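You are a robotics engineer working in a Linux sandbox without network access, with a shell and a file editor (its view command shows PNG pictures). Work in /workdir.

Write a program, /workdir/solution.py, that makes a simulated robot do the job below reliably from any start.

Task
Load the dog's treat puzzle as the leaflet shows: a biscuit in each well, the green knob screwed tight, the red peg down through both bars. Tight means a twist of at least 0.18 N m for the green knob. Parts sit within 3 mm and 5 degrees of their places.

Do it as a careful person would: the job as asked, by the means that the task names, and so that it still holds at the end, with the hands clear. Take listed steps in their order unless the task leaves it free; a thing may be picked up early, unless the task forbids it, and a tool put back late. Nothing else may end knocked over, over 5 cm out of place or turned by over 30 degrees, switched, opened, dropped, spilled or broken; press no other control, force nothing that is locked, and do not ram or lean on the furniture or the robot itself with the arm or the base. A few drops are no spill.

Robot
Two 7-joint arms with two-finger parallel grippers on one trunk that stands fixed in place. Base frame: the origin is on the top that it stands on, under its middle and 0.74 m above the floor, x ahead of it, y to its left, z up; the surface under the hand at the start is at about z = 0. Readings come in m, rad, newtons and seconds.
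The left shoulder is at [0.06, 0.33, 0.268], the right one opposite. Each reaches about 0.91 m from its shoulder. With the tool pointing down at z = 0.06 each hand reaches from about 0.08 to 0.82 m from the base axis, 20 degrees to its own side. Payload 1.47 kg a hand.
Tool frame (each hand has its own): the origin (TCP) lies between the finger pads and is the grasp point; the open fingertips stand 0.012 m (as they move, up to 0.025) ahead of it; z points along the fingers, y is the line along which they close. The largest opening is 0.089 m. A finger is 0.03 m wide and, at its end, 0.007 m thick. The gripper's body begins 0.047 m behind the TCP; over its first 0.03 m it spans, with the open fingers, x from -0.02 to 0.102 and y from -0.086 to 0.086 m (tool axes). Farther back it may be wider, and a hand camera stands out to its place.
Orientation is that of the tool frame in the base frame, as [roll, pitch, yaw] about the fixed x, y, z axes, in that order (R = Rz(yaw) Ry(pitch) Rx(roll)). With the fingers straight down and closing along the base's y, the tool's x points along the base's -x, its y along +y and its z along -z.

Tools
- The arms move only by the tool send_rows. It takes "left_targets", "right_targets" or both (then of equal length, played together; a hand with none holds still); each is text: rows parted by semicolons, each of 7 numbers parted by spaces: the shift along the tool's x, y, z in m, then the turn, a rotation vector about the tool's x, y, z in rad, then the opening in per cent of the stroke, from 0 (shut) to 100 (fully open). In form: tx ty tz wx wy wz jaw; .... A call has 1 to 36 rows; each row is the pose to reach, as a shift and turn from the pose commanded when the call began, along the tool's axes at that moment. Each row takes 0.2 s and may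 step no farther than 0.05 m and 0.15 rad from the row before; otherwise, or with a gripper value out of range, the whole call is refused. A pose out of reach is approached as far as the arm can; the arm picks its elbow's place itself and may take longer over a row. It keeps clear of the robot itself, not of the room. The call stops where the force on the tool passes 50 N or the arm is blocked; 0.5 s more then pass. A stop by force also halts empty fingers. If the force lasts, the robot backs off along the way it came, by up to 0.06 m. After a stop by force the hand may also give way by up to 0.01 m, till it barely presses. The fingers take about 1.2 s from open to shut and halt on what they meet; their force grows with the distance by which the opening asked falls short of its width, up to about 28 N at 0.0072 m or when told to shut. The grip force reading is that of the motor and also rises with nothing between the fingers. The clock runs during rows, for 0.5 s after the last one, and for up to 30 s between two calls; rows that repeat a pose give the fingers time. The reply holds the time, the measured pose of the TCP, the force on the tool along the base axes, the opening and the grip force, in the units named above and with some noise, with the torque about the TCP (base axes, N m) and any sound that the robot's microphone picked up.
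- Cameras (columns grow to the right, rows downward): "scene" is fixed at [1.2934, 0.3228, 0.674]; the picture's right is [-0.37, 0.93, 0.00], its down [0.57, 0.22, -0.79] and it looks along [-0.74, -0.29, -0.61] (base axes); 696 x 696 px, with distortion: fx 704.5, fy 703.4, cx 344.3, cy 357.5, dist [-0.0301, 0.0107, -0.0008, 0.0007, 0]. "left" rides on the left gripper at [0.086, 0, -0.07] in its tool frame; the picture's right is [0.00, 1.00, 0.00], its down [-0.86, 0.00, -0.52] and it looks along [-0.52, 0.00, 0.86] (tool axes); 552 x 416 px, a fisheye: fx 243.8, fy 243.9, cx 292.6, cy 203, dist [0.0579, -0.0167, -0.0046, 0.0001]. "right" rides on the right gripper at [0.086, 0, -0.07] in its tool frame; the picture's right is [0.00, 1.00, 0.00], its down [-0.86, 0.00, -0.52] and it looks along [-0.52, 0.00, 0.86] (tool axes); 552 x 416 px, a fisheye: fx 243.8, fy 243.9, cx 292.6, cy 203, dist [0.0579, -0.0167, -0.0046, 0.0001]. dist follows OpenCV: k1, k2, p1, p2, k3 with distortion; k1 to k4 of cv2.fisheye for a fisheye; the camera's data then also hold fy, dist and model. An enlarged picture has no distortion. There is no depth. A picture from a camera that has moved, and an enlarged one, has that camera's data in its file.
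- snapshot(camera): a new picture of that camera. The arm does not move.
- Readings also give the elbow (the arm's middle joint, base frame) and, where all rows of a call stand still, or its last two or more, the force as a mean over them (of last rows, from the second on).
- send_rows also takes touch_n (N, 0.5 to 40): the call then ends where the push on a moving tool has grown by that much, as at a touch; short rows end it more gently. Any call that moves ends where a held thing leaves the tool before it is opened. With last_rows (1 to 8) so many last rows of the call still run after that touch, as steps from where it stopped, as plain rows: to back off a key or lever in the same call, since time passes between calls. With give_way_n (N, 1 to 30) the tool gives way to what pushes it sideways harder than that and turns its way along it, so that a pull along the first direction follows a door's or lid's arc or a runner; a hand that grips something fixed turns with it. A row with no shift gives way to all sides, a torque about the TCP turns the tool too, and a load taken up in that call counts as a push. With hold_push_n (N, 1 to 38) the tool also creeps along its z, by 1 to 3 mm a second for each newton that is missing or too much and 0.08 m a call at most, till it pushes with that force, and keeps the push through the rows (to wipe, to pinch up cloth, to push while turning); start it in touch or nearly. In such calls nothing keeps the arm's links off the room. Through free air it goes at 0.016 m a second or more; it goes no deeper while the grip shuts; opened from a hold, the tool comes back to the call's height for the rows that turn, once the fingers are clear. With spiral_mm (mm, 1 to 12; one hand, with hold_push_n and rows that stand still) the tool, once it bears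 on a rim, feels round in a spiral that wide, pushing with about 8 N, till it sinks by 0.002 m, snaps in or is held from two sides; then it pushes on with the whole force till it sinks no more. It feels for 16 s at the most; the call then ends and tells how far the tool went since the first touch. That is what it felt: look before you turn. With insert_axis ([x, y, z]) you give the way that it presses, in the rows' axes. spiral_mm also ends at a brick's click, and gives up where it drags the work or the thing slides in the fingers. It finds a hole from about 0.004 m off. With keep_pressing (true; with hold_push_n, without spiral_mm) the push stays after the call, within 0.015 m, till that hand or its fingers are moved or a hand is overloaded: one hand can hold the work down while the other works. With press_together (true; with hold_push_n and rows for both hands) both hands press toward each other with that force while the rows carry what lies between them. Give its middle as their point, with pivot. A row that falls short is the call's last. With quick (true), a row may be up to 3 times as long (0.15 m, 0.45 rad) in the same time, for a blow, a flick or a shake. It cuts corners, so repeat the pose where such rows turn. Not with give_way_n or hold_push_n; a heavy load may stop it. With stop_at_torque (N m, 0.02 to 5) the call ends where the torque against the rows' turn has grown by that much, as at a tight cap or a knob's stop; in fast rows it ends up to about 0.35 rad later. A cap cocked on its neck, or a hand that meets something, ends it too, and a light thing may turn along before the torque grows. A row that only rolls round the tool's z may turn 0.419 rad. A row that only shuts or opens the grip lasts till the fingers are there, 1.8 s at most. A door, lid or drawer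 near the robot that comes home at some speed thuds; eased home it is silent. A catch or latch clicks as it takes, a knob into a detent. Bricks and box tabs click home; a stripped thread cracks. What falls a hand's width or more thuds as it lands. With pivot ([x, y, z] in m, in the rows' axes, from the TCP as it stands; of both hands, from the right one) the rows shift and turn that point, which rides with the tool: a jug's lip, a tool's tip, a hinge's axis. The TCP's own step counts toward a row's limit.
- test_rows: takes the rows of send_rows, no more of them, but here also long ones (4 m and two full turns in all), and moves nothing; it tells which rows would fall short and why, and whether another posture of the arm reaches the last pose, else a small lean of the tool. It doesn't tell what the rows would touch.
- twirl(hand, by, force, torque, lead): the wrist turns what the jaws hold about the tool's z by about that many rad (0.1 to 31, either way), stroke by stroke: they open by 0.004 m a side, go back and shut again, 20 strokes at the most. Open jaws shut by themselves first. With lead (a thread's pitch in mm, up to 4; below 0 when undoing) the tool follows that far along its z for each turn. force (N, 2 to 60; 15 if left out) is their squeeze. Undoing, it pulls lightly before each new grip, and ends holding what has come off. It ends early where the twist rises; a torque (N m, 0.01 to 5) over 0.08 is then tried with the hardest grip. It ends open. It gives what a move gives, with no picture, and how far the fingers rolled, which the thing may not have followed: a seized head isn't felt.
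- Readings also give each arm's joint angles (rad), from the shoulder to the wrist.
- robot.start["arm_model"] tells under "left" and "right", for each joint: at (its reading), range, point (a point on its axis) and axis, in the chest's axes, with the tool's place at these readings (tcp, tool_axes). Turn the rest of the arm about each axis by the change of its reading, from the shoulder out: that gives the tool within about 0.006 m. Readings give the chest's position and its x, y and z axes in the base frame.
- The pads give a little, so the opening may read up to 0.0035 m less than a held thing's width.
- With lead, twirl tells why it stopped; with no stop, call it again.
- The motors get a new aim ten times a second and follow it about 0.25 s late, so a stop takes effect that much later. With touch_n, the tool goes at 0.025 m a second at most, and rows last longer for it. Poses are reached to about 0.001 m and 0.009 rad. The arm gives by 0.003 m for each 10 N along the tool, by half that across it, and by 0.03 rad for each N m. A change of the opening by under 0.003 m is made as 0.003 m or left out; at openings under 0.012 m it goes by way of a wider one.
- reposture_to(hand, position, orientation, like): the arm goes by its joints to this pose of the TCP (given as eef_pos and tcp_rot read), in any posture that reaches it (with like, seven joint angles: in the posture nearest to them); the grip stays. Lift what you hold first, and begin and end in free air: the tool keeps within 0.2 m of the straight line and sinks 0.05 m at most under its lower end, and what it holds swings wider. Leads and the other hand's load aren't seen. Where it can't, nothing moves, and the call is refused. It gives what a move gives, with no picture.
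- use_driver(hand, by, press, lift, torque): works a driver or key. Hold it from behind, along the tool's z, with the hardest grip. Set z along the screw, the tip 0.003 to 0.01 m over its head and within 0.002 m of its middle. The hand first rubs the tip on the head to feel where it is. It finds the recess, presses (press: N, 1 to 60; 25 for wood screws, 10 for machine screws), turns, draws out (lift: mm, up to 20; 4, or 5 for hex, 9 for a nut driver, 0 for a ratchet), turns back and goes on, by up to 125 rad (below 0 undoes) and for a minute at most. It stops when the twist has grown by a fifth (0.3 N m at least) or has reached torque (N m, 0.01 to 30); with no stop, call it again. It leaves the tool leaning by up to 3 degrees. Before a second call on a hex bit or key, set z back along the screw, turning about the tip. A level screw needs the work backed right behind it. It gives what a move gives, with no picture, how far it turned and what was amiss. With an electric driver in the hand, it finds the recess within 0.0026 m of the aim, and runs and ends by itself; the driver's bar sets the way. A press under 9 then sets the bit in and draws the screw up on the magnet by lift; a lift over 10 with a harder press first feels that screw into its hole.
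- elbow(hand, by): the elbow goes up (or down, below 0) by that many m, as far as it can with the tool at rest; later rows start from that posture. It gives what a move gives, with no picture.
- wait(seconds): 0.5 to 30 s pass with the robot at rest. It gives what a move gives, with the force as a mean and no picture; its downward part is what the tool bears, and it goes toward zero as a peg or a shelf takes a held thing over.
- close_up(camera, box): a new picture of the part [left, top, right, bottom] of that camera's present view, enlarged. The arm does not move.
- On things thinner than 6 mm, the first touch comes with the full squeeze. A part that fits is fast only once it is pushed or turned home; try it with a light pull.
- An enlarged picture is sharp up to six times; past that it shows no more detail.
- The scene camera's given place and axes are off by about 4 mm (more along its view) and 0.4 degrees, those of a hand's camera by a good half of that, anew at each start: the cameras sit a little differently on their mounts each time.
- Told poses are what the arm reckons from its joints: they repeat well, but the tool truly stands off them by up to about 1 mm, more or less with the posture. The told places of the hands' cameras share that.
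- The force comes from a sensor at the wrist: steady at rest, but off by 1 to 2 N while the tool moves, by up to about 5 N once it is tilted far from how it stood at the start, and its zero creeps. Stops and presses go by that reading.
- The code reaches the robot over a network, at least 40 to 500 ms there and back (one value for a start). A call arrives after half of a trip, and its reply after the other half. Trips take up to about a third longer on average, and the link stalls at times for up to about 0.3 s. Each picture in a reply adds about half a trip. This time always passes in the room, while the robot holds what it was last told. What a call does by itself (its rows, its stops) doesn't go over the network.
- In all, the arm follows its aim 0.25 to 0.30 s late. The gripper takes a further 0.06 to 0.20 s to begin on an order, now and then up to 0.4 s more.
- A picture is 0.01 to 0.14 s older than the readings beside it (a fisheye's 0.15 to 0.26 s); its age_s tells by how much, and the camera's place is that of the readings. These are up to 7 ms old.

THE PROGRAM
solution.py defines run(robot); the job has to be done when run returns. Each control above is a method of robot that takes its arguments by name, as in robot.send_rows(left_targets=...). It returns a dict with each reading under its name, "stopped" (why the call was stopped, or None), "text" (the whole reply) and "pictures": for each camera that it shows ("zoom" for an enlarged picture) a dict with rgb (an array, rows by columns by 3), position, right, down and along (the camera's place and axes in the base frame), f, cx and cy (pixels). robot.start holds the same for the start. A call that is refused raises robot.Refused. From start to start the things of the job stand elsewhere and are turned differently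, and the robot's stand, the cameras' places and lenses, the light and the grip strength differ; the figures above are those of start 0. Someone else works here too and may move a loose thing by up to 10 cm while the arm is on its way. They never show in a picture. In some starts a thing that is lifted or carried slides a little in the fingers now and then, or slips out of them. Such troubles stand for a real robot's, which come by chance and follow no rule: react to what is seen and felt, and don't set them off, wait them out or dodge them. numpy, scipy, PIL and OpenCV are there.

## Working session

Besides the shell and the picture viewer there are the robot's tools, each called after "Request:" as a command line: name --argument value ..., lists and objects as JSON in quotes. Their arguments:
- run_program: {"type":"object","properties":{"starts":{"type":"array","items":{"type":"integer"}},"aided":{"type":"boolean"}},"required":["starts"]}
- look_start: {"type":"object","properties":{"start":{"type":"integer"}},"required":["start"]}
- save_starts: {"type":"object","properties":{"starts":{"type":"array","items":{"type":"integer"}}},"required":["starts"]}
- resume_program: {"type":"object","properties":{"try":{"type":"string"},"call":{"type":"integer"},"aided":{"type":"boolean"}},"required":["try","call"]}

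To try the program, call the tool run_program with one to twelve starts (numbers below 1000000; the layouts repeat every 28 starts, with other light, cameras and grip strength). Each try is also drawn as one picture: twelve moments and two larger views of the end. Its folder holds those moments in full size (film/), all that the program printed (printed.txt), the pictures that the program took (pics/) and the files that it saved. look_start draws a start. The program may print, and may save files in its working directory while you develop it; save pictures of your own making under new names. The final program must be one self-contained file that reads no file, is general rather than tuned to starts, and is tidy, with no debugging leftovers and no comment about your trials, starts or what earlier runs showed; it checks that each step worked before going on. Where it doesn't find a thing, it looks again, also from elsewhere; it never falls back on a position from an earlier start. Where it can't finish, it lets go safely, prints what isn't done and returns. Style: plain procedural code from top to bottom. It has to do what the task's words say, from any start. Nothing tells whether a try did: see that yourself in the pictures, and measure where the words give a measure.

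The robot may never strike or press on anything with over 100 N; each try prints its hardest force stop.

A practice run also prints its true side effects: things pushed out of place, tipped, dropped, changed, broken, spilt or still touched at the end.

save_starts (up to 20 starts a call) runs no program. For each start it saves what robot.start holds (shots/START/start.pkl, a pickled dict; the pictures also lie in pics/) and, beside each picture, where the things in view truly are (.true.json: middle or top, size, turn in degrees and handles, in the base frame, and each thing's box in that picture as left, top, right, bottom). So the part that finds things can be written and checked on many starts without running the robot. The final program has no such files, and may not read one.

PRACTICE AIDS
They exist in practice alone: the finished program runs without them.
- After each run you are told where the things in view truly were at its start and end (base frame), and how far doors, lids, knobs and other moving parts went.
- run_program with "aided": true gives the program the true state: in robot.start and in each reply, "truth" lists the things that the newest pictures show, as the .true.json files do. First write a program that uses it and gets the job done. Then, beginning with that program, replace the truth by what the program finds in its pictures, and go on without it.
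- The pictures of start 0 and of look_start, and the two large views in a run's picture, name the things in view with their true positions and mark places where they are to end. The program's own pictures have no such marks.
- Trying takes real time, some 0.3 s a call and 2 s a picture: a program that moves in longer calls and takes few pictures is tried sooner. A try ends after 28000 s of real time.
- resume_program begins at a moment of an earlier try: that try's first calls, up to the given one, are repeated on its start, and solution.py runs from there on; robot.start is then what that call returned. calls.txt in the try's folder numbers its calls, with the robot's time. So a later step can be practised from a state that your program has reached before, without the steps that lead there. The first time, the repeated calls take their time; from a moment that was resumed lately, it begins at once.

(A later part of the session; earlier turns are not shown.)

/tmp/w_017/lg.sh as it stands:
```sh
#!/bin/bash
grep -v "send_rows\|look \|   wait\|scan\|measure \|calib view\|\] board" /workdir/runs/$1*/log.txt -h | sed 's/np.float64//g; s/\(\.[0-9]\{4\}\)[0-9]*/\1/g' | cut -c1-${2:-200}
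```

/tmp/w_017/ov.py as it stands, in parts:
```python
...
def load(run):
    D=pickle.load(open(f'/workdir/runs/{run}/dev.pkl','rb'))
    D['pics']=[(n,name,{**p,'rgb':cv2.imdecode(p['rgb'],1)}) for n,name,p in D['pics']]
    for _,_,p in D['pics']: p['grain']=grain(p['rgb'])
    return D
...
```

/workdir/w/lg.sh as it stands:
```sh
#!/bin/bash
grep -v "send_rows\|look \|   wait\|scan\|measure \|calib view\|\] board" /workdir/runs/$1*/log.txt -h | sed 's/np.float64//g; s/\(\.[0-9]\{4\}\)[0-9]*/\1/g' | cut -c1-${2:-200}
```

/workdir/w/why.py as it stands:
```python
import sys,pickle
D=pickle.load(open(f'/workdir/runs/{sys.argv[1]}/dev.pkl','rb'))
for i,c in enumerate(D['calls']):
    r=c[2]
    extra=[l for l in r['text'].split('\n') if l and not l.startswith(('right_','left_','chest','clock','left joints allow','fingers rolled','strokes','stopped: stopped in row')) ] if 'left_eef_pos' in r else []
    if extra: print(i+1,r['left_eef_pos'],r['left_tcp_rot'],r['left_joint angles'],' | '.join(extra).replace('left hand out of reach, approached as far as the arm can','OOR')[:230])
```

Request:
run_program --starts '[31,42,49,0,5,8,25,17]' --aided true

```text
start 31: the program ran to its end; ended at 884 s after 411 calls; force stops 0; side effects: none; picture: runs/019_start31/film.png
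truly, at the start (base frame, m): treat puzzle base middle [0.57, 0.02, 0.042], turned 180.0 degrees; blue bar middle [0.838, 0.069, 0.024], turned 180.0 degrees; yellow bar middle [0.822, -0.021, 0.02], turned 176.0 degrees; dog biscuit middle [0.37, 0.08, 0.013], turned 180.0 degrees; dog biscuit middle [0.246, -0.178, 0.007], turned 47.0 degrees; dog biscuit middle [0.151, 0.195, 0.007], turned -34.0 degrees; dog biscuit middle [0.37, 0.02, 0.013], turned 180.0 degrees; red peg middle [0.284, 0.026, 0.014], turned 142.0 degrees; green knob middle [0.309, -0.044, 0.019], turned 94.0 degrees; treat puzzle leaflet middle [0.572, -0.237, 0.133], turned 173.0 degrees; coffee maker water tank middle [0.552, -0.49, 0.277], turned 90.0 degrees; capsule coffee maker socket switch middle [0.398, -0.554, 0.309], turned to 9.0 degrees (shut -9.0, open 9.0); coffee maker brew button middle [0.625, -0.46, 0.372], slid to -0.0 (shut 0.0, open 0.003); capsule coffee maker cord middle [0.44, -0.543, 0.189]; capsule coffee maker plug middle [0.406, -0.58, 0.275], turned 90.0 degrees; capsule coffee maker middle [0.65, -0.49, 0.285], turned 90.0 degrees
truly, at the end (base frame, m): treat puzzle base middle [0.569, 0.02, 0.042], turned 180.0 degrees; blue bar middle [0.569, 0.02, 0.048], turned 180.0 degrees; yellow bar middle [0.569, 0.02, 0.064], turned 180.0 degrees; dog biscuit middle [0.49, 0.022, 0.03], turned 177.0 degrees; dog biscuit middle [0.647, 0.02, 0.05], turned 48.0 degrees; dog biscuit middle [0.491, 0.02, 0.05], turned -20.0 degrees; dog biscuit middle [0.647, 0.02, 0.03], turned -179.0 degrees; red peg middle [0.524, 0.02, 0.059], turned -18.0 degrees; green knob middle [0.569, 0.02, 0.082], turned 73.0 degrees; treat puzzle leaflet middle [0.572, -0.237, 0.133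], turned 173.0 degrees; capsule coffee maker socket switch middle [0.398, -0.554, 0.309], turned to 9.0 degrees (shut -9.0, open 9.0); biscuit board middle [0.31, 0.02, 0.014], turned 180.0 degrees; capsule coffee maker plug middle [0.406, -0.58, 0.275], turned 90.0 degrees; bar board middle [0.838, 0.024, 0.007], turned 180.0 degrees
truly, parts that move: capsule coffee maker socket switch turns from -9 (shut) to 9 (open) degrees: 9 at the start, 9 to 9 on the way, 9 at the end; coffee maker brew button slides from 0 (shut) to 3 (open) mm: -0 at the start, -0 to -0 on the way, -0 at the end
Trouble: the arm stopped: stopped in row 9 (left hand): the held thing left the tool; the commanded pose is now the measured one
The puzzle is loaded.

start 42: the program ran to its end; ended at 830 s after 404 calls; force stops 0; side effects: none; picture: runs/019_start42/film.png
truly, at the start (base frame, m): treat puzzle base middle [0.57, 0.02, 0.042], turned 180.0 degrees; blue bar middle [0.855, 0.065, 0.024], turned 180.0 degrees; yellow bar middle [0.814, -0.069, 0.018], turned 14.0 degrees; dog biscuit middle [0.173, 0.217, 0.007], turned -54.0 degrees; dog biscuit middle [0.661, 0.147, 0.007], turned 81.0 degrees; dog biscuit middle [0.286, -0.206, 0.007], turned 23.0 degrees; dog biscuit middle [0.37, 0.02, 0.013], turned 180.0 degrees; red peg middle [0.287, 0.014, 0.014], turned -180.0 degrees; green knob middle [0.345, -0.04, 0.019], turned 180.0 degrees; treat puzzle leaflet middle [0.582, -0.248, 0.133], turned 177.0 degrees; biscuit board middle [0.31, 0.02, 0.014], turned 180.0 degrees; coffee maker water tank middle [0.552, -0.49, 0.277], turned 90.0 degrees; capsule coffee maker cord middle [0.44, -0.543, 0.189]; capsule coffee maker middle [0.65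, -0.49, 0.285], turned 90.0 degrees
truly, at the end (base frame, m): treat puzzle base middle [0.57, 0.02, 0.042], turned -180.0 degrees; blue bar middle [0.57, 0.02, 0.048], turned -180.0 degrees; yellow bar middle [0.569, 0.02, 0.064], turned 180.0 degrees; dog biscuit middle [0.647, 0.02, 0.03], turned -40.0 degrees; dog biscuit middle [0.49, 0.019, 0.03], turned 27.0 degrees; dog biscuit middle [0.492, 0.019, 0.05], turned -13.0 degrees; dog biscuit middle [0.646, 0.019, 0.05], turned -177.0 degrees; red peg middle [0.523, 0.02, 0.059], turned 28.0 degrees; green knob middle [0.57, 0.02, 0.082], turned 153.0 degrees; treat puzzle leaflet middle [0.582, -0.248, 0.133], turned 177.0 degrees; biscuit board middle [0.31, 0.02, 0.014], turned 180.0 degrees; bar board middle [0.855, 0.02, 0.007], turned 180.0 degrees; capsule coffee maker cord middle [0.44, -0.543, 0.189]
truly, parts that move: coffee maker lid turns from 0 (shut) to 85 (open) degrees: -0 at the start, -0 to -0 on the way, -0 at the end
The puzzle is loaded.

start 49: the program ran to its end; ended at 783 s after 451 calls; force stops 0; side effects: none; picture: runs/019_start49/film.png
truly, at the start (base frame, m): treat puzzle base middle [0.584, -0.006, 0.042], turned -174.0 degrees; blue bar middle [0.855, 0.065, 0.024], turned 180.0 degrees; yellow bar middle [0.855, -0.025, 0.02], turned 180.0 degrees; dog biscuit middle [0.118, 0.017, 0.007], turned 137.0 degrees; dog biscuit middle [0.296, -0.196, 0.007], turned 130.0 degrees; dog biscuit middle [0.33, -0.118, 0.007], turned -12.0 degrees; dog biscuit middle [0.37, 0.02, 0.013], turned 180.0 degrees; red peg middle [0.26, -0.035, 0.039], turned 180.0 degrees; green knob middle [0.345, -0.04, 0.019], turned 180.0 degrees; treat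 puzzle leaflet middle [0.592, -0.251, 0.133], turned 175.0 degrees; coffee maker water tank middle [0.552, -0.49, 0.277], turned 90.0 degrees; capsule coffee maker cord middle [0.44, -0.543, 0.189]; capsule coffee maker socket switch middle [0.398, -0.554, 0.309], turned to 9.0 degrees (shut -9.0, open 9.0); capsule coffee maker middle [0.65, -0.49, 0.285], turned 90.0 degrees; biscuit board middle [0.31, 0.02, 0.014], turned 180.0 degrees; capsule coffee maker plug middle [0.406, -0.58, 0.275], turned 90.0 degrees
truly, at the end (base frame, m): treat puzzle base middle [0.583, -0.005, 0.042], turned -174.0 degrees; blue bar middle [0.584, -0.006, 0.048], turned -174.0 degrees; yellow bar middle [0.584, -0.005, 0.064], turned -174.0 degrees; dog biscuit middle [0.505, -0.013, 0.05], turned 136.0 degrees; dog biscuit middle [0.659, 0.003, 0.05], turned 96.0 degrees; dog biscuit middle [0.505, -0.012, 0.03], turned -12.0 degrees; dog biscuit middle [0.66, 0.003, 0.03], turned 175.0 degrees; red peg middle [0.538, -0.01, 0.059], turned -174.0 degrees; green knob middle [0.583, -0.005, 0.082], turned 159.0 degrees; treat puzzle leaflet middle [0.592, -0.251, 0.133], turned 175.0 degrees; capsule coffee maker socket switch middle [0.398, -0.554, 0.309], turned to 9.0 degrees (shut -9.0, open 9.0); biscuit board middle [0.31, 0.02, 0.014], turned 180.0 degrees; capsule coffee maker plug middle [0.406, -0.58, 0.275], turned 90.0 degrees; bar board middle [0.855, 0.02, 0.007], turned 180.0 degrees; capsule coffee maker cord middle [0.44, -0.543, 0.189]
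truly, parts that move: capsule coffee maker socket switch turns from -9 (shut) to 9 (open) degrees: 9 at the start, 9 to 9 on the way, 9 at the end
Trouble: the arm stopped: stopped in row 5 (left hand): the held thing left the tool; the commanded pose is now the measured one
Trouble: the arm stopped: stopped in row 8 (left hand): the held thing left the tool; the commanded pose is now the measured one
Trouble: the fingers meet something on the way to the yellow bar
The puzzle is loaded.

start 0: the program ran to its end; ended at 623 s after 413 calls; force stops 0; side effects: none; picture: runs/019_start0/film.png
truly, at the start (base frame, m): treat puzzle base middle [0.582, 0.007, 0.042], turned 176.0 degrees; blue bar middle [0.855, 0.065, 0.024], turned 180.0 degrees; yellow bar middle [0.834, -0.063, 0.018], turned 148.0 degrees; dog biscuit middle [0.279, -0.176, 0.007], turned -161.0 degrees; dog biscuit middle [0.17, 0.071, 0.007], turned 119.0 degrees; dog biscuit middle [0.24, 0.005, 0.013], turned -149.0 degrees; dog biscuit middle [0.277, 0.062, 0.013], turned -180.0 degrees; red peg middle [0.292, -0.033, 0.014], turned 166.0 degrees; green knob middle [0.34, -0.052, 0.019], turned -165.0 degrees; treat puzzle leaflet middle [0.543, -0.245, 0.133], turned -179.0 degrees; coffee maker water tank middle [0.552, -0.49, 0.277], turned 90.0 degrees; biscuit board middle [0.31, 0.02, 0.014], turned 180.0 degrees; capsule coffee maker cord middle [0.44, -0.543, 0.189]; capsule coffee maker socket switch middle [0.398, -0.554, 0.309], turned to 9.0 degrees (shut -9.0, open 9.0); capsule coffee maker middle [0.65, -0.49, 0.285], turned 90.0 degrees; capsule coffee maker plug middle [0.406, -0.58, 0.275], turned 90.0 degrees
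truly, at the end (base frame, m): treat puzzle base middle [0.58, 0.009, 0.042], turned 176.0 degrees; blue bar middle [0.551, 0.22, 0.01], turned 163.0 degrees; yellow bar middle [0.834, -0.063, 0.018], turned 148.0 degrees; dog biscuit middle [0.655, 0.002, 0.03], turned 157.0 degrees; dog biscuit middle [0.502, 0.014, 0.03], turned 115.0 degrees; dog biscuit middle [0.632, 0.003, 0.045], turned -60.0 degrees; dog biscuit middle [0.234, -0.209, 0.007], turned -167.0 degrees; red peg middle [0.285, -0.032, 0.014], turned 164.0 degrees; green knob middle [0.34, -0.052, 0.019], turned -165.0 degrees; capsule coffee maker socket switch middle [0.398, -0.554, 0.309], turned to 9.0 degrees (shut -9.0, open 9.0); capsule coffee maker plug middle [0.406, -0.58, 0.275], turned 90.0 degrees; capsule coffee maker cord middle [0.44, -0.543, 0.189]; biscuit board middle [0.31, 0.02, 0.014], turned 180.0 degrees
truly, parts that move: capsule coffee maker socket switch turns from -9 (shut) to 9 (open) degrees: 9 at the start, 9 to 9 on the way, 9 at the end
Trouble: the arm stopped: stopped in row 17 (left hand): the held thing left the tool; the commanded pose is now the measured one
Trouble: the fingers do not hold the biscuit as they should
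Trouble: the arm stopped: stopped in row 14 (left hand): the held thing left the tool; the commanded pose is now the measured one
Trouble: it found no way there; nothing moved
Trouble: it found no way there; nothing moved
Trouble: it found no way there; nothing moved
Trouble: the arm stopped: stopped in row 5 (left hand): the held thing left the tool; the commanded pose is now the measured one
Trouble: the blue bar does not go into its place
Not done: the blue bar on the post; a biscuit in the blue bar's first well; a biscuit in the blue bar's second well; the yellow bar on the post; the knob screwed tight; the peg through both bars

start 5: the program ran to its end; ended at 669 s after 348 calls; force stops 0; side effects: none; picture: runs/019_start5/film.png
truly, at the start (base frame, m): treat puzzle base middle [0.576, 0.003, 0.042], turned 179.0 degrees; blue bar middle [0.86, 0.07, 0.024], turned 178.0 degrees; yellow bar middle [0.857, -0.02, 0.02], turned 178.0 degrees; dog biscuit middle [0.657, 0.151, 0.007], turned 157.0 degrees; dog biscuit middle [0.174, 0.005, 0.007], turned -59.0 degrees; dog biscuit middle [0.117, -0.004, 0.007], turned 108.0 degrees; dog biscuit middle [0.26, 0.049, 0.013], turned -66.0 degrees; red peg middle [0.302, -0.046, 0.014], turned -57.0 degrees; green knob middle [0.359, -0.031, 0.019], turned -45.0 degrees; biscuit board middle [0.31, 0.02, 0.014], turned -180.0 degrees; treat puzzle leaflet middle [0.597, -0.245, 0.133], turned -178.0 degrees; coffee maker water tank middle [0.552, -0.49, 0.277], turned 90.0 degrees; capsule coffee maker socket switch middle [0.398, -0.554, 0.309], turned to 9.0 degrees (shut -9.0, open 9.0); capsule coffee maker cord middle [0.44, -0.543, 0.189]
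truly, at the end (base frame, m): treat puzzle base middle [0.575, 0.003, 0.042], turned 179.0 degrees; blue bar middle [0.576, 0.003, 0.048], turned 179.0 degrees; yellow bar middle [0.576, 0.003, 0.064], turned 179.0 degrees; dog biscuit middle [0.495, 0.003, 0.03], turned 157.0 degrees; dog biscuit middle [0.653, 0.002, 0.05], turned -63.0 degrees; dog biscuit middle [0.497, 0.005, 0.05], turned 108.0 degrees; dog biscuit middle [0.652, 0.003, 0.03], turned -60.0 degrees; red peg middle [0.53, 0.005, 0.059], turned 9.0 degrees; green knob middle [0.575, 0.003, 0.082], turned -55.0 degrees; treat puzzle leaflet middle [0.597, -0.245, 0.133], turned -178.0 degrees; capsule coffee maker socket switch middle [0.398, -0.554, 0.309], turned to 9.0 degrees (shut -9.0, open 9.0); biscuit board middle [0.31, 0.02, 0.014], turned 180.0 degrees; capsule coffee maker plug middle [0.406, -0.58, 0.275], turned 90.0 degrees; bar board middle [0.859, 0.025, 0.007], turned 178.0 degrees; capsule coffee maker cord middle [0.44, -0.543, 0.189]
truly, parts that move: capsule coffee maker socket switch turns from -9 (shut) to 9 (open) degrees: 9 at the start, 9 to 9 on the way, 9 at the end
The puzzle is loaded.

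start 8: the program ran to its end; ended at 693 s after 334 calls; force stops 0; side effects: none; picture: runs/019_start8/film.png
truly, at the start (base frame, m): treat puzzle base middle [0.572, 0.002, 0.042], turned -179.0 degrees; blue bar middle [0.848, 0.052, 0.024], turned -179.0 degrees; yellow bar middle [0.849, -0.068, 0.018], turned 148.0 degrees; dog biscuit middle [0.105, 0.014, 0.007], turned -170.0 degrees; dog biscuit middle [0.292, -0.143, 0.007], turned 179.0 degrees; dog biscuit middle [0.171, 0.049, 0.007], turned 69.0 degrees; dog biscuit middle [0.37, 0.02, 0.013], turned 180.0 degrees; red peg middle [0.284, 0.026, 0.014], turned -12.0 degrees; green knob middle [0.345, -0.04, 0.019], turned 180.0 degrees; treat puzzle leaflet middle [0.575, -0.274, 0.133], turned -179.0 degrees; coffee maker water tank middle [0.552, -0.49, 0.277], turned 90.0 degrees; capsule coffee maker cord middle [0.44, -0.543, 0.189]; coffee maker brew button middle [0.625, -0.46, 0.372], slid to -0.0 (shut 0.0, open 0.003); biscuit board middle [0.31, 0.02, 0.014], turned 180.0 degrees; capsule coffee maker middle [0.65, -0.49, 0.285], turned 90.0 degrees; coffee maker power button middle [0.625, -0.52, 0.372], slid to -0.0 (shut 0.0, open 0.003)
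truly, at the end (base frame, m): treat puzzle base middle [0.572, 0.002, 0.042], turned -179.0 degrees; blue bar middle [0.572, 0.002, 0.048], turned -179.0 degrees; yellow bar middle [0.572, 0.003, 0.064], turned -179.0 degrees; dog biscuit middle [0.493, 0.0, 0.05], turned -169.0 degrees; dog biscuit middle [0.491, -0.001, 0.03], turned -179.0 degrees; dog biscuit middle [0.648, 0.004, 0.05], turned 68.0 degrees; dog biscuit middle [0.648, 0.004, 0.03], turned -179.0 degrees; red peg middle [0.525, 0.001, 0.059], turned 41.0 degrees; green knob middle [0.572, 0.002, 0.082], turned 166.0 degrees; treat puzzle leaflet middle [0.575, -0.274, 0.133], turned -179.0 degrees; biscuit board middle [0.31, 0.02, 0.014], turned 180.0 degrees; bar board middle [0.849, 0.007, 0.007], turned -179.0 degrees; capsule coffee maker cord middle [0.44, -0.543, 0.189]
truly, parts that move: coffee maker brew button slides from 0 (shut) to 3 (open) mm: -0 at the start, -0 to -0 on the way, -0 at the end; coffee maker power button slides from 0 (shut) to 3 (open) mm: -0 at the start, -0 to -0 on the way, -0 at the end; coffee maker lid turns from 0 (shut) to 85 (open) degrees: -0 at the start, -0 to -0 on the way, -0 at the end
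The puzzle is loaded.

start 25: the program ran to its end; ended at 44 s after 20 calls; force stops 0; side effects: none; picture: runs/019_start25/film.png
truly, at the start (base frame, m): treat puzzle base middle [0.579, -0.005, 0.042], turned -180.0 degrees; blue bar middle [0.86, 0.061, 0.024], turned -180.0 degrees; yellow bar middle [0.854, -0.003, 0.02], turned -179.0 degrees; dog biscuit middle [0.37, 0.08, 0.013], turned 180.0 degrees; dog biscuit middle [0.244, 0.051, 0.013], turned -132.0 degrees; dog biscuit middle [0.328, -0.148, 0.007], turned -86.0 degrees; dog biscuit middle [0.37, 0.02, 0.013], turned 180.0 degrees; red peg middle [0.26, -0.056, 0.039], turned 25.0 degrees; green knob middle [0.345, -0.04, 0.019], turned 180.0 degrees; biscuit board middle [0.31, 0.02, 0.014], turned 180.0 degrees; treat puzzle leaflet middle [0.657, -0.247, 0.133], turned -175.0 degrees; coffee maker water tank middle [0.552, -0.49, 0.277], turned 90.0 degrees; coffee maker brew button middle [0.625, -0.46, 0.372], slid to -0.0 (shut 0.0, open 0.003); capsule coffee maker cord middle [0.44, -0.543, 0.189]
truly, at the end (base frame, m): treat puzzle base middle [0.579, -0.005, 0.042], turned -180.0 degrees; blue bar middle [0.86, 0.061, 0.024], turned -180.0 degrees; yellow bar middle [0.854, -0.003, 0.02], turned -179.0 degrees; dog biscuit middle [0.37, 0.08, 0.013], turned 180.0 degrees; dog biscuit middle [0.244, 0.051, 0.013], turned -132.0 degrees; dog biscuit middle [0.328, -0.148, 0.007], turned -86.0 degrees; dog biscuit middle [0.37, 0.02, 0.013], turned 180.0 degrees; red peg middle [0.26, -0.056, 0.039], turned 25.0 degrees; green knob middle [0.345, -0.04, 0.019], turned 180.0 degrees; capsule coffee maker plug middle [0.406, -0.58, 0.275], turned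 90.0 degrees; biscuit board middle [0.31, 0.02, 0.014], turned 180.0 degrees; bar board middle [0.86, 0.016, 0.007], turned -180.0 degrees; treat puzzle leaflet middle [0.657, -0.247, 0.133], turned -175.0 degrees; capsule coffee maker cord middle [0.44, -0.543, 0.189]
truly, parts that move: coffee maker brew button slides from 0 (shut) to 3 (open) mm: -0 at the start, -0 to -0 on the way, -0 at the end
  return _methods._mean(a, axis=axis, dtype=dtype,
  ret = ret.dtype.type(ret / rcount)
robot))
    ~~~~^^^^^^^^^^^^^^^
  File "solution.py", line 1238, in run
    if not attempt(robot, survey):
           ~~~~~~~^^^^^^^^^^^^^^^
  File "solution.py", line 1201, in attempt
    return step(robot, *details)
  File "solution.py", line 1215, in survey
    calibrate(robot)
    ~~~~~~~~~^^^^^^^
  File "solution.py", line 815, in calibrate
    dbg("calib", np.round(result.x * doubt, 4), "rms", np.sqrt(np.mean(result.fun[:-12] ** 2)), np.abs(result.fun[:-12]).max())
                                                                                                ~~~~~~~~~~~~~~~~~~~~~~~~~~~~^^
    return umr_maximum(a, axis, None, out, keepdims, initial, where)
ValueError: zero-size array to reduction operation maximum which has no identity

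start 17: the program ran to its end; ended at 667 s after 349 calls; force stops 0; side effects: none; picture: runs/019_start17/film.png
truly, at the start (base frame, m): treat puzzle base middle [0.57, 0.02, 0.042], turned 180.0 degrees; blue bar middle [0.844, 0.065, 0.024], turned -172.0 degrees; yellow bar middle [0.835, -0.064, 0.019], turned -10.0 degrees; dog biscuit middle [0.37, 0.08, 0.013], turned -180.0 degrees; dog biscuit middle [0.345, -0.234, 0.007], turned -89.0 degrees; dog biscuit middle [0.132, 0.026, 0.007], turned 23.0 degrees; dog biscuit middle [0.247, 0.075, 0.013], turned -8.0 degrees; red peg middle [0.26, -0.035, 0.039], turned 180.0 degrees; green knob middle [0.31, -0.045, 0.019], turned 139.0 degrees; biscuit board middle [0.31, 0.02, 0.014], turned -180.0 degrees; coffee maker water tank middle [0.552, -0.49, 0.277], turned 90.0 degrees; capsule coffee maker cord middle [0.44, -0.543, 0.189]; treat puzzle leaflet middle [0.693, -0.266, 0.133], turned -180.0 degrees
truly, at the end (base frame, m): treat puzzle base middle [0.57, 0.02, 0.042], turned -180.0 degrees; blue bar middle [0.569, 0.019, 0.048], turned 180.0 degrees; yellow bar middle [0.57, 0.02, 0.064], turned -180.0 degrees; dog biscuit middle [0.491, 0.02, 0.03], turned 180.0 degrees; dog biscuit middle [0.648, 0.019, 0.03], turned -90.0 degrees; dog biscuit middle [0.492, 0.019, 0.05], turned 22.0 degrees; dog biscuit middle [0.645, 0.02, 0.05], turned -12.0 degrees; red peg middle [0.524, 0.02, 0.059], turned -178.0 degrees; green knob middle [0.57, 0.02, 0.082], turned 124.0 degrees; biscuit board middle [0.31, 0.02, 0.014], turned 180.0 degrees; treat puzzle leaflet middle [0.693, -0.266, 0.133], turned -180.0 degrees; bar board middle [0.85, 0.02, 0.007], turned -172.0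 degrees; capsule coffee maker cord middle [0.44, -0.543, 0.189]
The puzzle is loaded.
```

```bash
cd /workdir; cat > w/slips.py <<'E'
import sys,pickle,glob,numpy as np
for d in sorted(glob.glob(f'/workdir/runs/{sys.argv[1]}*')):
    D=pickle.load(open(d+'/dev.pkl','rb')); C=D['calls']; prev=None; t0=None
    for i,c in enumerate(C):
        r=c[2]; st=pickle.loads(D['snap'][i])[0]
        if st['held'] and not prev: t0=C[i-1][2]['clock']
        prev=st['held']
        if r.get('stopped') and 'left the tool' in r['stopped']:
            key=st['held'].rstrip(' 1234') if st['held'] else '?'
            after=[]
            for c2 in C[i:i+14]:
                for t in c2[2].get('truth') or []:
                    if key in t['name'] and 'board' not in t['name']:
                        v=(tuple(t['centre']),t.get('tilt'))
                        if v not in after: after.append(v)
            print(d.split('/')[-1],i+1,st['held'],'%.1fs after grip'%(r['clock']-t0),'at',r['left_eef_pos'],'gap',r['left_finger_gap'],r.get('heard'),after[:4])
E
python3 w/slips.py 019; python3 w/slips.py 018;  w/lg.sh 019_start0 125 | sed -n '/DONE a bis.*first/,$p' | grep -v "still\|line up" | head -70
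```

```text
019_start0 46 biscuit 1 6.4s after grip at [0.6642, 0.0054, 0.1064] gap 0.0216 None [((0.279, -0.176, 0.007), 0), ((0.17, 0.071, 0.007), 0), ((0.638, 0.002, 0.045), 0), ((0.277, 0.062, 0.013), 0)]
019_start0 96 biscuit 1 5.4s after grip at [0.6604, 0.0017, 0.1035] gap 0.022 None [((0.657, 0.0, 0.03), 0), ((0.17, 0.071, 0.007), 0), ((0.633, 0.001, 0.045), 0), ((0.234, -0.209, 0.007), 0)]
019_start0 257 blue bar 1.6s after grip at [0.5511, 0.2193, 0.0855] gap 0.0337 None [((0.549, 0.218, 0.01), 0)]
019_start31 110 blue bar 7.6s after grip at [0.54, 0.2235, 0.0807] gap 0.034 None [((0.552, 0.212, 0.01), 0)]
019_start49 122 blue bar 1.3s after grip at [0.5508, 0.2212, 0.0733] gap 0.0337 None [((0.551, 0.221, 0.01), 0)]
019_start49 275 yellow bar 5.9s after grip at [0.6317, 0.1404, 0.13] gap 0.0337 None [((0.724, 0.084, 0.038), 13)]
[102] DONE a biscuit in the base's first well
[108] locate biscuit 2 0.1699,0.0714,0.0131 y-31.7 t1.4 0.8521
[108] take biscuit 2 ((7.1054e-19), '0.1699,0.0714,0.0299 y-0.0 t0.0', 0.04, (0.0226))
[118] held biscuit 2 0.8036 slid [ 0.13 -0.49 -0.2 ] swung [0.006 0.001 0.005]
[129] well [((0.8035), (0.0005))]
[129] DONE a biscuit in the base's second well
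[135] locate blue bar 0.8544,0.0644,0.0340 y179.8 t0.3 1.0000
[135] fetch blue bar ((0.0023), '0.8406,0.0644,0.0442 y0.1 t36.5', 0.06, (0.0400))
[146] held blue bar 0.9650 slid [-0.1  -0.25  0.42] swung [-0.023  0.003 -0.014]
[157] locate blue bar 0.5509,0.2196,0.0205 y162.9 t0.3 0.9484
[157] take blue bar (0.0, '0.5509,0.2196,0.0256 y-17.1 t0.3', 0.06, (0.0593))
[166] TROUBLE it found no way there; nothing moved
[169] held blue bar 0.9899 slid [-0.04 -0.48  0.32] swung [-0.008 -0.005  0.003]
[180] locate blue bar 0.5505,0.2192,0.0205 y162.9 t0.3 0.9484
[182] seated blue bar 0.0468,-0.2103,-0.0385 y-13.0 t0.3
[188] locate blue bar 0.5503,0.2191,0.0195 y162.9 t0.1 0.9484
[188] take blue bar (0.0, '0.5503,0.2191,0.0247 y-17.1 t0.1', 0.06, (0.0578))
[197] TROUBLE it found no way there; nothing moved
[200] held blue bar 0.9700 slid [-0.34 -0.57  0.11] swung [-0.015 -0.001 -0.002]
[211] locate blue bar 0.5503,0.2194,0.0197 y162.7 t0.0 0.9484
[213] seated blue bar 0.0468,-0.2099,-0.0391 y-13.3 t0.0
[219] locate blue bar 0.5504,0.2192,0.0197 y162.7 t0.2 0.9484
[219] take blue bar (0.0, '0.5504,0.2192,0.0249 y-17.3 t0.2', 0.06, (0.0582))
[228] TROUBLE it found no way there; nothing moved
[231] held blue bar 0.9799 slid [ 0.05 -0.67 -0.12] swung [-0.009 -0.004  0.002]
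[242] locate blue bar 0.5503,0.2196,0.0200 y162.6 t0.3 0.9444
[244] seated blue bar 0.0467,-0.2104,-0.0388 y-13.4 t0.3
[250] locate blue bar 0.5502,0.2197,0.0202 y162.5 t0.3 0.9405
[250] take blue bar (0.0, '0.5502,0.2197,0.0253 y-17.5 t0.3', 0.06, (0.0591))
[257] TROUBLE the arm stopped: stopped in row 5 (left hand): the held thing left the tool; the commanded pose is now the meas
[261]    reposture_to {'hand': 'left', 'position': [0.566, 0.2114, 0.2645], 'orientation': [3.14, -0.003, -0.037], 'like': [-
[305] locate blue bar 0.5485,0.2173,0.0199 y162.8 t0.3 0.9841
[307] seated blue bar 0.0484,-0.2080,-0.0387 y-13.1 t0.3
[313] locate blue bar 0.5486,0.2173,0.0203 y162.8 t0.2 0.9921
[313] take blue bar (0.0, '0.5485,0.2173,0.0254 y-17.2 t0.2', 0.06, (0.0568))
[323] held blue bar 0.9550 slid [ 0.38 -0.53 -0.07] swung [-0.007 -0.007  0.   ]
[329] feel 0 0 0.0082
[331] held blue bar 0.9536 slid [-0.4   0.03  0.13] swung [ 0.     0.008 -0.001]
[336] feel 0.0012 0.0000 0.0263
[338] held blue bar 0.9250 slid [-0.13  0.29  0.09] swung [-0.001 -0.003  0.002]
[343] feel 0.0000 0.0012 0.0079
[345] held blue bar 0.9565 slid [-0.2   0.12  0.11] swung [0.003 0.006 0.   ]
[349] feel -0.0012 0.0000 0.0080
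[351] held blue bar 0.9424 slid [ 0.06 -0.52 -0.19] swung [-0.005  0.004 -0.001]
[356] feel -0.0000 -0.0012 0.0273
[358] held blue bar 0.9196 slid [ 0.02 -0.18 -0.05] swung [ 0.001  0.001 -0.001]
[361] feel 0.0024 0.0000 0.0412
[363] held blue bar 0.9296 slid [ 0.03 -0.03 -0.08] swung [ 0.002 -0.002  0.001]
[368] feel 0.0012 0.0021 0.0275
[370] held blue bar 0.9296 slid [-0.03  0.04  0.3 ] swung [-0.002  0.002 -0.   ]
[374] feel -0.0012 0.0021 0.0068
[376] held blue bar 0.9409 slid [-0.39  0.26 -0.35] swung [ 0.001  0.017 -0.   ]
[381] feel -0.0024 0.0000 0.0268
[383] held blue bar 0.9146 slid [0.14 0.06 0.  ] swung [-0.    -0.001  0.001]
[386] feel -0.0012 -0.0021 0.0417
[388] held blue bar 0.9196 slid [-0.1  -0.06 -0.13] swung [ 0.001 -0.001 -0.   ]
[391] feel 0.0012 -0.0021 0.0418
[393] held blue bar 0.9212 slid [0.27 0.18 0.02] swung [ 0.001  0.002 -0.   ]
[393] TROUBLE the blue bar does not go into its place
[396] held blue bar 0.9799 slid [-0.22 -0.2   0.06] swung [-0.001 -0.001  0.   ]
[407] locate blue bar 0.5501,0.2197,0.0205 y162.9 t0.2 0.9841
[409] seated blue bar 0.0443,-0.2092,-0.0385 y-13.1 t0.2
```

```bash
cd /workdir; w/lg.sh 019_start0 125 | sed -n '1,/DONE a bis.*first/p' | tail -n +4; sed -n '/^\[16[2-6]\]/p;/^\[25[7-9]\]/p;/^\[26[0-9]\]/p' runs/019_start0/log.txt | cut -c1-170; python3 w/why.py 019_start0 | grep -v "as was asked" | cut -c1-260 | head -12; python3 - <<'E'
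import pickle
D=pickle.load(open('/workdir/runs/019_start0/dev.pkl','rb'))
for i in (3,4,163,164,165): r=D['calls'][i][2]; print(i+1,D['calls'][i][0],r.get('left_eef_pos'),r.get('left_joint angles'),r.get('left_elbow'))
E
```

```text
 -0.0001 -0.     -0.0162] rms 0.1645 0.3976
[38] locate biscuit 1 0.2394,0.0051,0.0189 y0.3 t0.7 0.8169
[38] take biscuit 1 ((0.0031), '0.2426,0.0013,0.0384 y-50.0 t11.5', 0.04, (0.0069))
[41] still biscuit 1 0.2397,0.0052,0.0193 y0.5 t0.7 0.8592 moved 0.0005
[46] TROUBLE the arm stopped: stopped in row 17 (left hand): the held thing left the tool; the commanded pose is now the meas
[50] still base 0.5817,0.0072,0.0381 y175.9 t0.0 0.9274 moved 0.0004
[52] well []
[55] still base 0.5816,0.0072,0.0382 y175.9 t0.0 0.9813 moved 0.0001
[57] well []
[63] locate biscuit 1 0.2765,0.0621,0.0193 y-28.9 t0.9 0.8380
[63] take biscuit 1 ((7.1054e-19), '0.2765,0.0621,0.0361 y-0.0 t0.0', 0.04, (0.0200))
[66] still biscuit 1 0.2765,0.0623,0.0192 y-29.9 t0.9 0.9014 moved 0.0002
[71] TROUBLE the fingers do not hold the biscuit as they should
[75] still base 0.5820,0.0074,0.0379 y175.9 t0.0 0.8823 moved 0.0004
[77] well []
[80] still base 0.5817,0.0074,0.0377 y175.9 t0.0 0.9804 moved 0.0003
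[82] well []
[88] locate biscuit 1 0.2780,-0.1762,0.0131 y-11.8 t0.4 0.7606
[88] take biscuit 1 ((3.4906e-05), '0.2780,-0.1762,0.0299 y10.0 t0.0', 0.04, (0.0147))
[91] still biscuit 1 0.2783,-0.1763,0.0130 y-10.4 t0.4 0.8803 moved 0.0003
[96] TROUBLE the arm stopped: stopped in row 14 (left hand): the held thing left the tool; the commanded pose is now the meas
[100] still base 0.5818,0.0072,0.0382 y175.9 t0.0 0.9367 moved 0.0005
[102] well [((0.7452), (0.0034))]
[102] DONE a biscuit in the base's first well
[162]    send_rows {'touch_n': 4} n9 246.2000 [0.5506, 0.22, 0.0246] [3.133, 0.0, -0.297] F [-0.2, 0.2, 0.0] gap 0.0583 0.0000 J7 2.5150  2.3s
[163]    send_rows {} n1 247.6000 [0.5506, 0.2198, 0.0248] [3.133, -0.002, -0.295] F [0.0, 0.1, 0.6] gap 0.0461 27.7000 J7 2.5150  2.5s
[164]    send_rows {} n5 249.3000 [0.5509, 0.2197, 0.0856] [3.135, 0.0, -0.297] F [-0.1, 0.3, -1.3] gap 0.0461 27.5000 J7 2.5640  4.3s
[165]    send_rows {} n9 252.5000 [0.5693, 0.0874, 0.1302] [3.136, 0.002, -0.159] F [0.0, 0.3, -1.2] gap 0.0461 28.4000 J7 3.0750  7.2s
[166]    send_rows {} n7 255.1000 [0.5724, 0.1902, 0.2421] [3.14, -0.008, -0.068] F [-0.3, -0.1, -1.2] gap 0.0461 28.0000 J7 3.0540  5.7s
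[166] TROUBLE it found no way there; nothing moved
[257]    send_rows {} n5 393.5000 [0.5511, 0.2193, 0.0855] [3.14, 0.002, -0.304] F [0.0, 0.1, 0.1] gap 0.0337 0.0000 J7 2.5520 stopped in row 5 (left hand): the held thin
[257] TROUBLE the arm stopped: stopped in row 5 (left hand): the held thing left the tool; the commanded pose is now the measured one
[258]    send_rows {} n5 395.2000 [0.5509, 0.2192, 0.1454] [3.142, 0.002, -0.304] F [0.1, 0.4, -0.2] gap 0.0337 0.0000 J7 2.5870  1.2s
[259]    send_rows {} n4 396.8000 [0.5659, 0.2043, 0.2579] [-3.141, -0.004, -0.045] F [0.0, 0.2, 0.0] gap 0.0337 0.1000 J7 3.0580  1.1s
[260]    send_rows {} n3 397.7000 [0.566, 0.2114, 0.2645] [3.14, -0.003, -0.037] F [-0.1, 0.3, -0.1] gap 0.0337 0.0000 J7 3.0540  0.7s
[261]    reposture_to {'hand': 'left', 'position': [0.566, 0.2114, 0.2645], 'orientation': [3.14, -0.003, -0.037], 'like': [-0.6, 0.55, 0.8, 1.6, -0.45, 1.4, 0.3]} n1 403
[262]    send_rows {} n1 404.4000 [0.5693, 0.2001, 0.2761] [-3.138, 0.0, 0.0] F [0.1, 0.2, -0.1] gap 0.0337 0.0000 J7 0.4500  0.7s
[263] look table f 426.3000
[263] scan blue bar 0.5499 0.5515,0.2155,0.0280 y-16.7 t0.0
[263] scan blue bar 0.3823 0.5915,0.2035,0.0280 y-16.7 t0.0
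[264]    send_rows {} n6 407.7000 [0.5696, -0.0091, 0.2765] [-3.138, 0.0, -0.002] F [-0.2, 0.4, -0.2] gap 0.0337 0.1000 J7 0.8600  2.5s
[265] look table f 428.5000
[265] scan blue bar 0.4127 0.5435,0.1795,0.0280 y-19.7 t0.0
[266] look table f 1833.5000
[266] scan biscuit 3 0.7117 0.6321,0.0001,0.0510 y-0.3 t0.0 [np.float64(0.804091215133667)]
[267]    send_rows {} n5 411.0000 [0.7143, -0.0005, 0.2427] [3.142, -0.55, 0.003] F [0.3, 0.3, -0.4] gap 0.0337 0.1000 J7 1.0120  2.0s
[268] look table f 462.6000
[269]    send_rows {} n6 413.6000 [0.733, 0.1996, 0.2683] [-3.141, -0.298, -0.003] F [0.3, -0.1, 0.2] gap 0.0337 0.0000 J7 0.5170  1.7s
1 [0.3459, 0.1828, 0.3366] [3.141, 0.0, 3.14] [0.92, -0.571, -0.325, 2.218, -0.175, 1.471, -2.482] right joints allow a turn about the tool's z of: [6.283, -1.047]
46 [0.6642, 0.0054, 0.1064] [3.136, 0.217, 0.796] [0.246, 1.033, 0.396, 0.871, -0.134, 1.339, 1.299] stopped in row 17 (left hand): the held thing left the tool; the commanded pose is now the measured one
96 [0.6604, 0.0017, 0.1035] [-3.138, -0.007, -0.037] [0.297, 0.927, 0.37, 1.065, -0.323, 1.197, 0.609] stopped in row 14 (left hand): the held thing left the tool; the commanded pose is now the measured one
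165 [0.5693, 0.0874, 0.1302] [3.136, 0.002, -0.159] [0.691, 1.339, -1.382, 0.609, -1.852, -1.658, 3.075] OOR: row 6 (row 6: joint 6, 7 at its end (1 is at the shoulder); short by 0.008 m and 0.017 rad)
166 [0.5724, 0.1902, 0.2421] [3.14, -0.008, -0.068] [0.513, 0.99, -0.906, 0.7, -2.417, -1.649, 3.054] OOR: row 5 (row 5: joint 6, 7 at its end (1 is at the shoulder); short by 0.039 m and 0.017 rad)
167 [0.5719, 0.1916, 0.2475] [3.14, -0.008, -0.066] [0.499, 0.995, -0.908, 0.668, -2.412, -1.67, 3.061] OOR: row 1 (row 1: joint 6, 7 at its end (1 is at the shoulder); short by 0.007 m and 0.0 rad)
196 [0.5699, 0.0886, 0.13] [-3.136, -0.003, -0.155] [0.705, 1.339, -1.398, 0.634, -1.852, -1.653, 3.067] OOR: row 6 (row 6: joint 6, 7 at its end (1 is at the shoulder); short by 0.011 m and 0.017 rad)
197 [0.5738, 0.1939, 0.2429] [3.138, -0.007, -0.074] [0.494, 0.997, -0.892, 0.675, -2.423, -1.658, 3.053] OOR: row 5 (row 5: joint 6, 7 at its end (1 is at the shoulder); short by 0.039 m and 0.017 rad)
198 [0.5727, 0.1933, 0.2477] [3.138, -0.009, -0.074] [0.485, 0.995, -0.883, 0.653, -2.426, -1.672, 3.061] OOR: row 1 (row 1: joint 6, 7 at its end (1 is at the shoulder); short by 0.007 m and 0.0 rad)
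227 [0.5691, 0.0851, 0.1302] [3.133, 0.0, -0.159] [0.696, 1.346, -1.41, 0.613, -1.822, -1.663, 3.074] OOR: row 6 (row 6: joint 6, 7 at its end (1 is at the shoulder); short by 0.008 m and 0.017 rad)
228 [0.5726, 0.1915, 0.2439] [3.141, -0.009, -0.07] [0.501, 0.993, -0.894, 0.679, -2.424, -1.658, 3.06] OOR: row 5 (row 5: joint 6, 7 at its end (1 is at the shoulder); short by 0.039 m and 0.017 rad)
229 [0.5721, 0.1917, 0.2478] [3.141, -0.009, -0.07] [0.49, 0.993, -0.883, 0.656, -2.431, -1.67, 3.068] OOR: row 1 (row 1: joint 6, 7 at its end (1 is at the shoulder); short by 0.008 m and 0.0 rad)
4 send_rows [0.5802, 0.2706, 0.3301] [0.436, 0.164, -0.36, 1.562, 0.056, 1.426, 0.075] [0.1551, 0.3059, 0.549]
5 reposture_to [0.5802, 0.2701, 0.3301] [-0.719, 0.248, 0.969, 1.559, -0.209, 1.442, 0.262] [0.1641, 0.364, 0.5449]
164 send_rows [0.5509, 0.2197, 0.0856] [0.679, 0.942, -0.876, 1.37, -2.393, -1.173, 2.564] [0.285, 0.2, 0.4129]
165 send_rows [0.5693, 0.0874, 0.1302] [0.691, 1.339, -1.382, 0.609, -1.852, -1.658, 3.075] [0.3141, 0.187, 0.3259]
166 send_rows [0.5724, 0.1902, 0.2421] [0.513, 0.99, -0.906, 0.7, -2.417, -1.649, 3.054] [0.3089, 0.237, 0.402]
```

View /workdir/runs/019_start0/film.png

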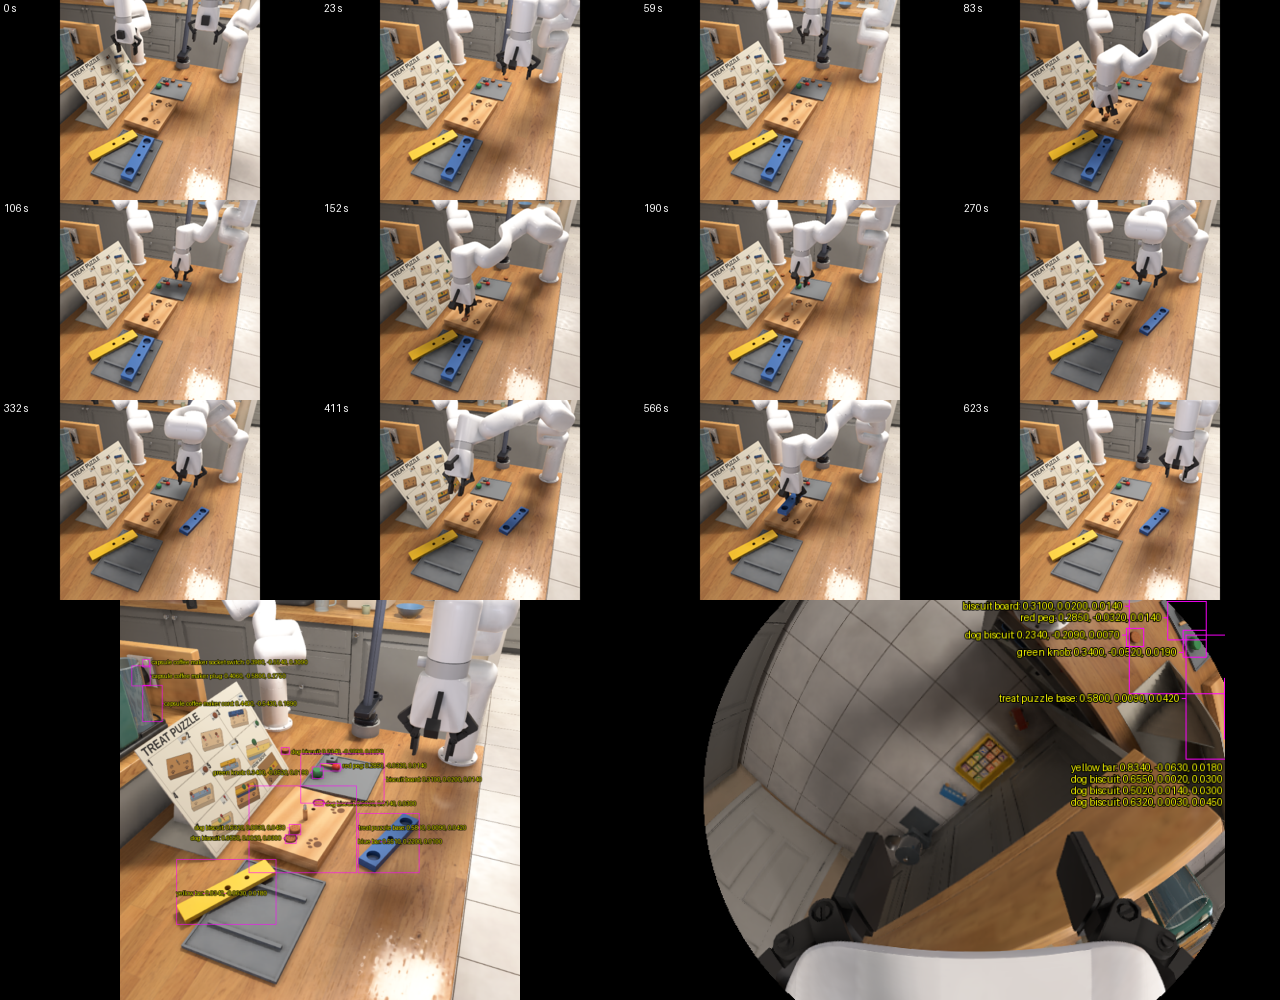

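```bash
cd /workdir; grep -v "send_rows\|   wait\|look " runs/019_start25/log.txt | head -12 | cut -c1-140; sed -n '/^\[6[7-9]\]/p;/^\[7[0-2]\]/p' runs/019_start0/log.txt | cut -c1-170; python3 - <<'E'
import pickle
D=pickle.load(open('/workdir/runs/019_start0/dev.pkl','rb'))
for i in range(66,82):
    r=D['calls'][i][2]; print(i+1,r.get('heard') or '',[(t['centre'],t['tilt']) for t in r.get('truth') or [] if 'dog bis' in t['name'] and t['centre'][0]<0.5]) if r.get('truth') else 0
E
python3 w/ov.py 019_start25 '' 0 999 0.6
```

```text
[5]    reposture_to {'hand': 'left', 'position': [0.5803, 0.2702, 0.3302], 'orientation': [-3.14, 0.0, 0.002], 'like': [-0.6, 0.55, 0.8, 1.6
[7] leaflet 0.6562,-0.2481,0.0046 y4.2 t0.4 1.0000
[9] scan base 0.5597 0.5762,0.1042,0.0380 y0.3 t0.0
[10] scan biscuit 1 0.7964 0.3735,0.0235,0.0160 y-0.3 t0.0 [np.float64(0.7186695337295532)]
[11] scan biscuit 2 0.7665 0.3735,0.0825,0.0160 y-0.3 t0.0 [np.float64(0.8337392210960388)]
[14] calib view 0.5776,0.1064,0.0365 y0.0 t0.7 0.3830
[17] calib view 0.5781,0.1045,0.0376 y0.3 t0.3 0.4500
[20] calib view 0.5769,0.1043,0.0366 y0.2 t0.7 0.3078
[20] Traceback (most recent call last):
  File "solution.py", line 1276, in run
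    _run(Logged(robot))
    ~~~~^^^^^^^^^^^^^^^
[67]    send_rows {} n1 108.6000 [0.2764, 0.0631, 0.0707] [-3.14, 0.002, -0.016] F [0.1, -0.2, 0.2] gap 0.0396 0.0000 J7 0.7770  0.9s
[68]    send_rows {'touch_n': 4} n9 111.1000 [0.2766, 0.0619, 0.0366] [-3.141, 0.002, -0.016] F [0.1, -0.4, -0.2] gap 0.0396 0.1000 J7 0.8780  2.1s
[69]    send_rows {} n1 112.5000 [0.2767, 0.0618, 0.0365] [-3.141, 0.002, -0.016] F [0.2, -0.4, 0.0] gap 0.0245 5.8000 J7 0.8800  1.3s
[70]    send_rows {} n5 114.2000 [0.2765, 0.0619, 0.0962] [-3.141, 0.0, -0.014] F [0.0, -0.1, -0.1] gap 0.0245 5.4000 J7 0.7420  2.5s
[71]    send_rows {} n12 117.8000 [0.6597, 0.0027, 0.1058] [3.142, 0.012, 0.089] F [0.1, -0.3, -0.4] gap 0.0232 3.8000 J7 0.7030  4.5s
[71] TROUBLE the fingers do not hold the biscuit as they should
[72]    send_rows {} n5 119.5000 [0.6599, 0.0026, 0.1659] [3.142, 0.012, 0.089] F [0.0, -0.2, 0.0] gap 0.0232 3.6000 J7 0.6860  2.1s
67  [([0.279, -0.176, 0.007], 0), ([0.17, 0.071, 0.007], 0), ([0.277, 0.062, 0.013], 0)]
68  [([0.279, -0.176, 0.007], 0), ([0.17, 0.071, 0.007], 0), ([0.277, 0.062, 0.013], 0)]
69  [([0.279, -0.176, 0.007], 0), ([0.17, 0.071, 0.007], 0), ([0.277, 0.062, 0.013], 0)]
70  [([0.279, -0.176, 0.007], 0), ([0.17, 0.071, 0.007], 0), ([0.277, 0.062, 0.072], 0)]
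71  [([0.279, -0.176, 0.007], 0), ([0.17, 0.071, 0.007], 0)]
72  [([0.279, -0.176, 0.007], 0), ([0.17, 0.071, 0.007], 0)]
73  [([0.279, -0.176, 0.007], 0), ([0.17, 0.071, 0.007], 0)]
74  [([0.279, -0.176, 0.007], 0), ([0.17, 0.071, 0.007], 0)]
75  [([0.279, -0.176, 0.007], 0), ([0.17, 0.071, 0.007], 0)]
76  [([0.279, -0.176, 0.007], 0), ([0.17, 0.071, 0.007], 0)]
77  [([0.279, -0.176, 0.007], 0), ([0.17, 0.071, 0.007], 0)]
78  [([0.279, -0.176, 0.007], 0), ([0.17, 0.071, 0.007], 0)]
79  [([0.279, -0.176, 0.007], 0), ([0.17, 0.071, 0.007], 0)]
80  [([0.279, -0.176, 0.007], 0), ([0.17, 0.071, 0.007], 0)]
81  [([0.279, -0.176, 0.007], 0), ([0.17, 0.071, 0.007], 0)]
82  [([0.279, -0.176, 0.007], 0), ([0.17, 0.071, 0.007], 0)]
```

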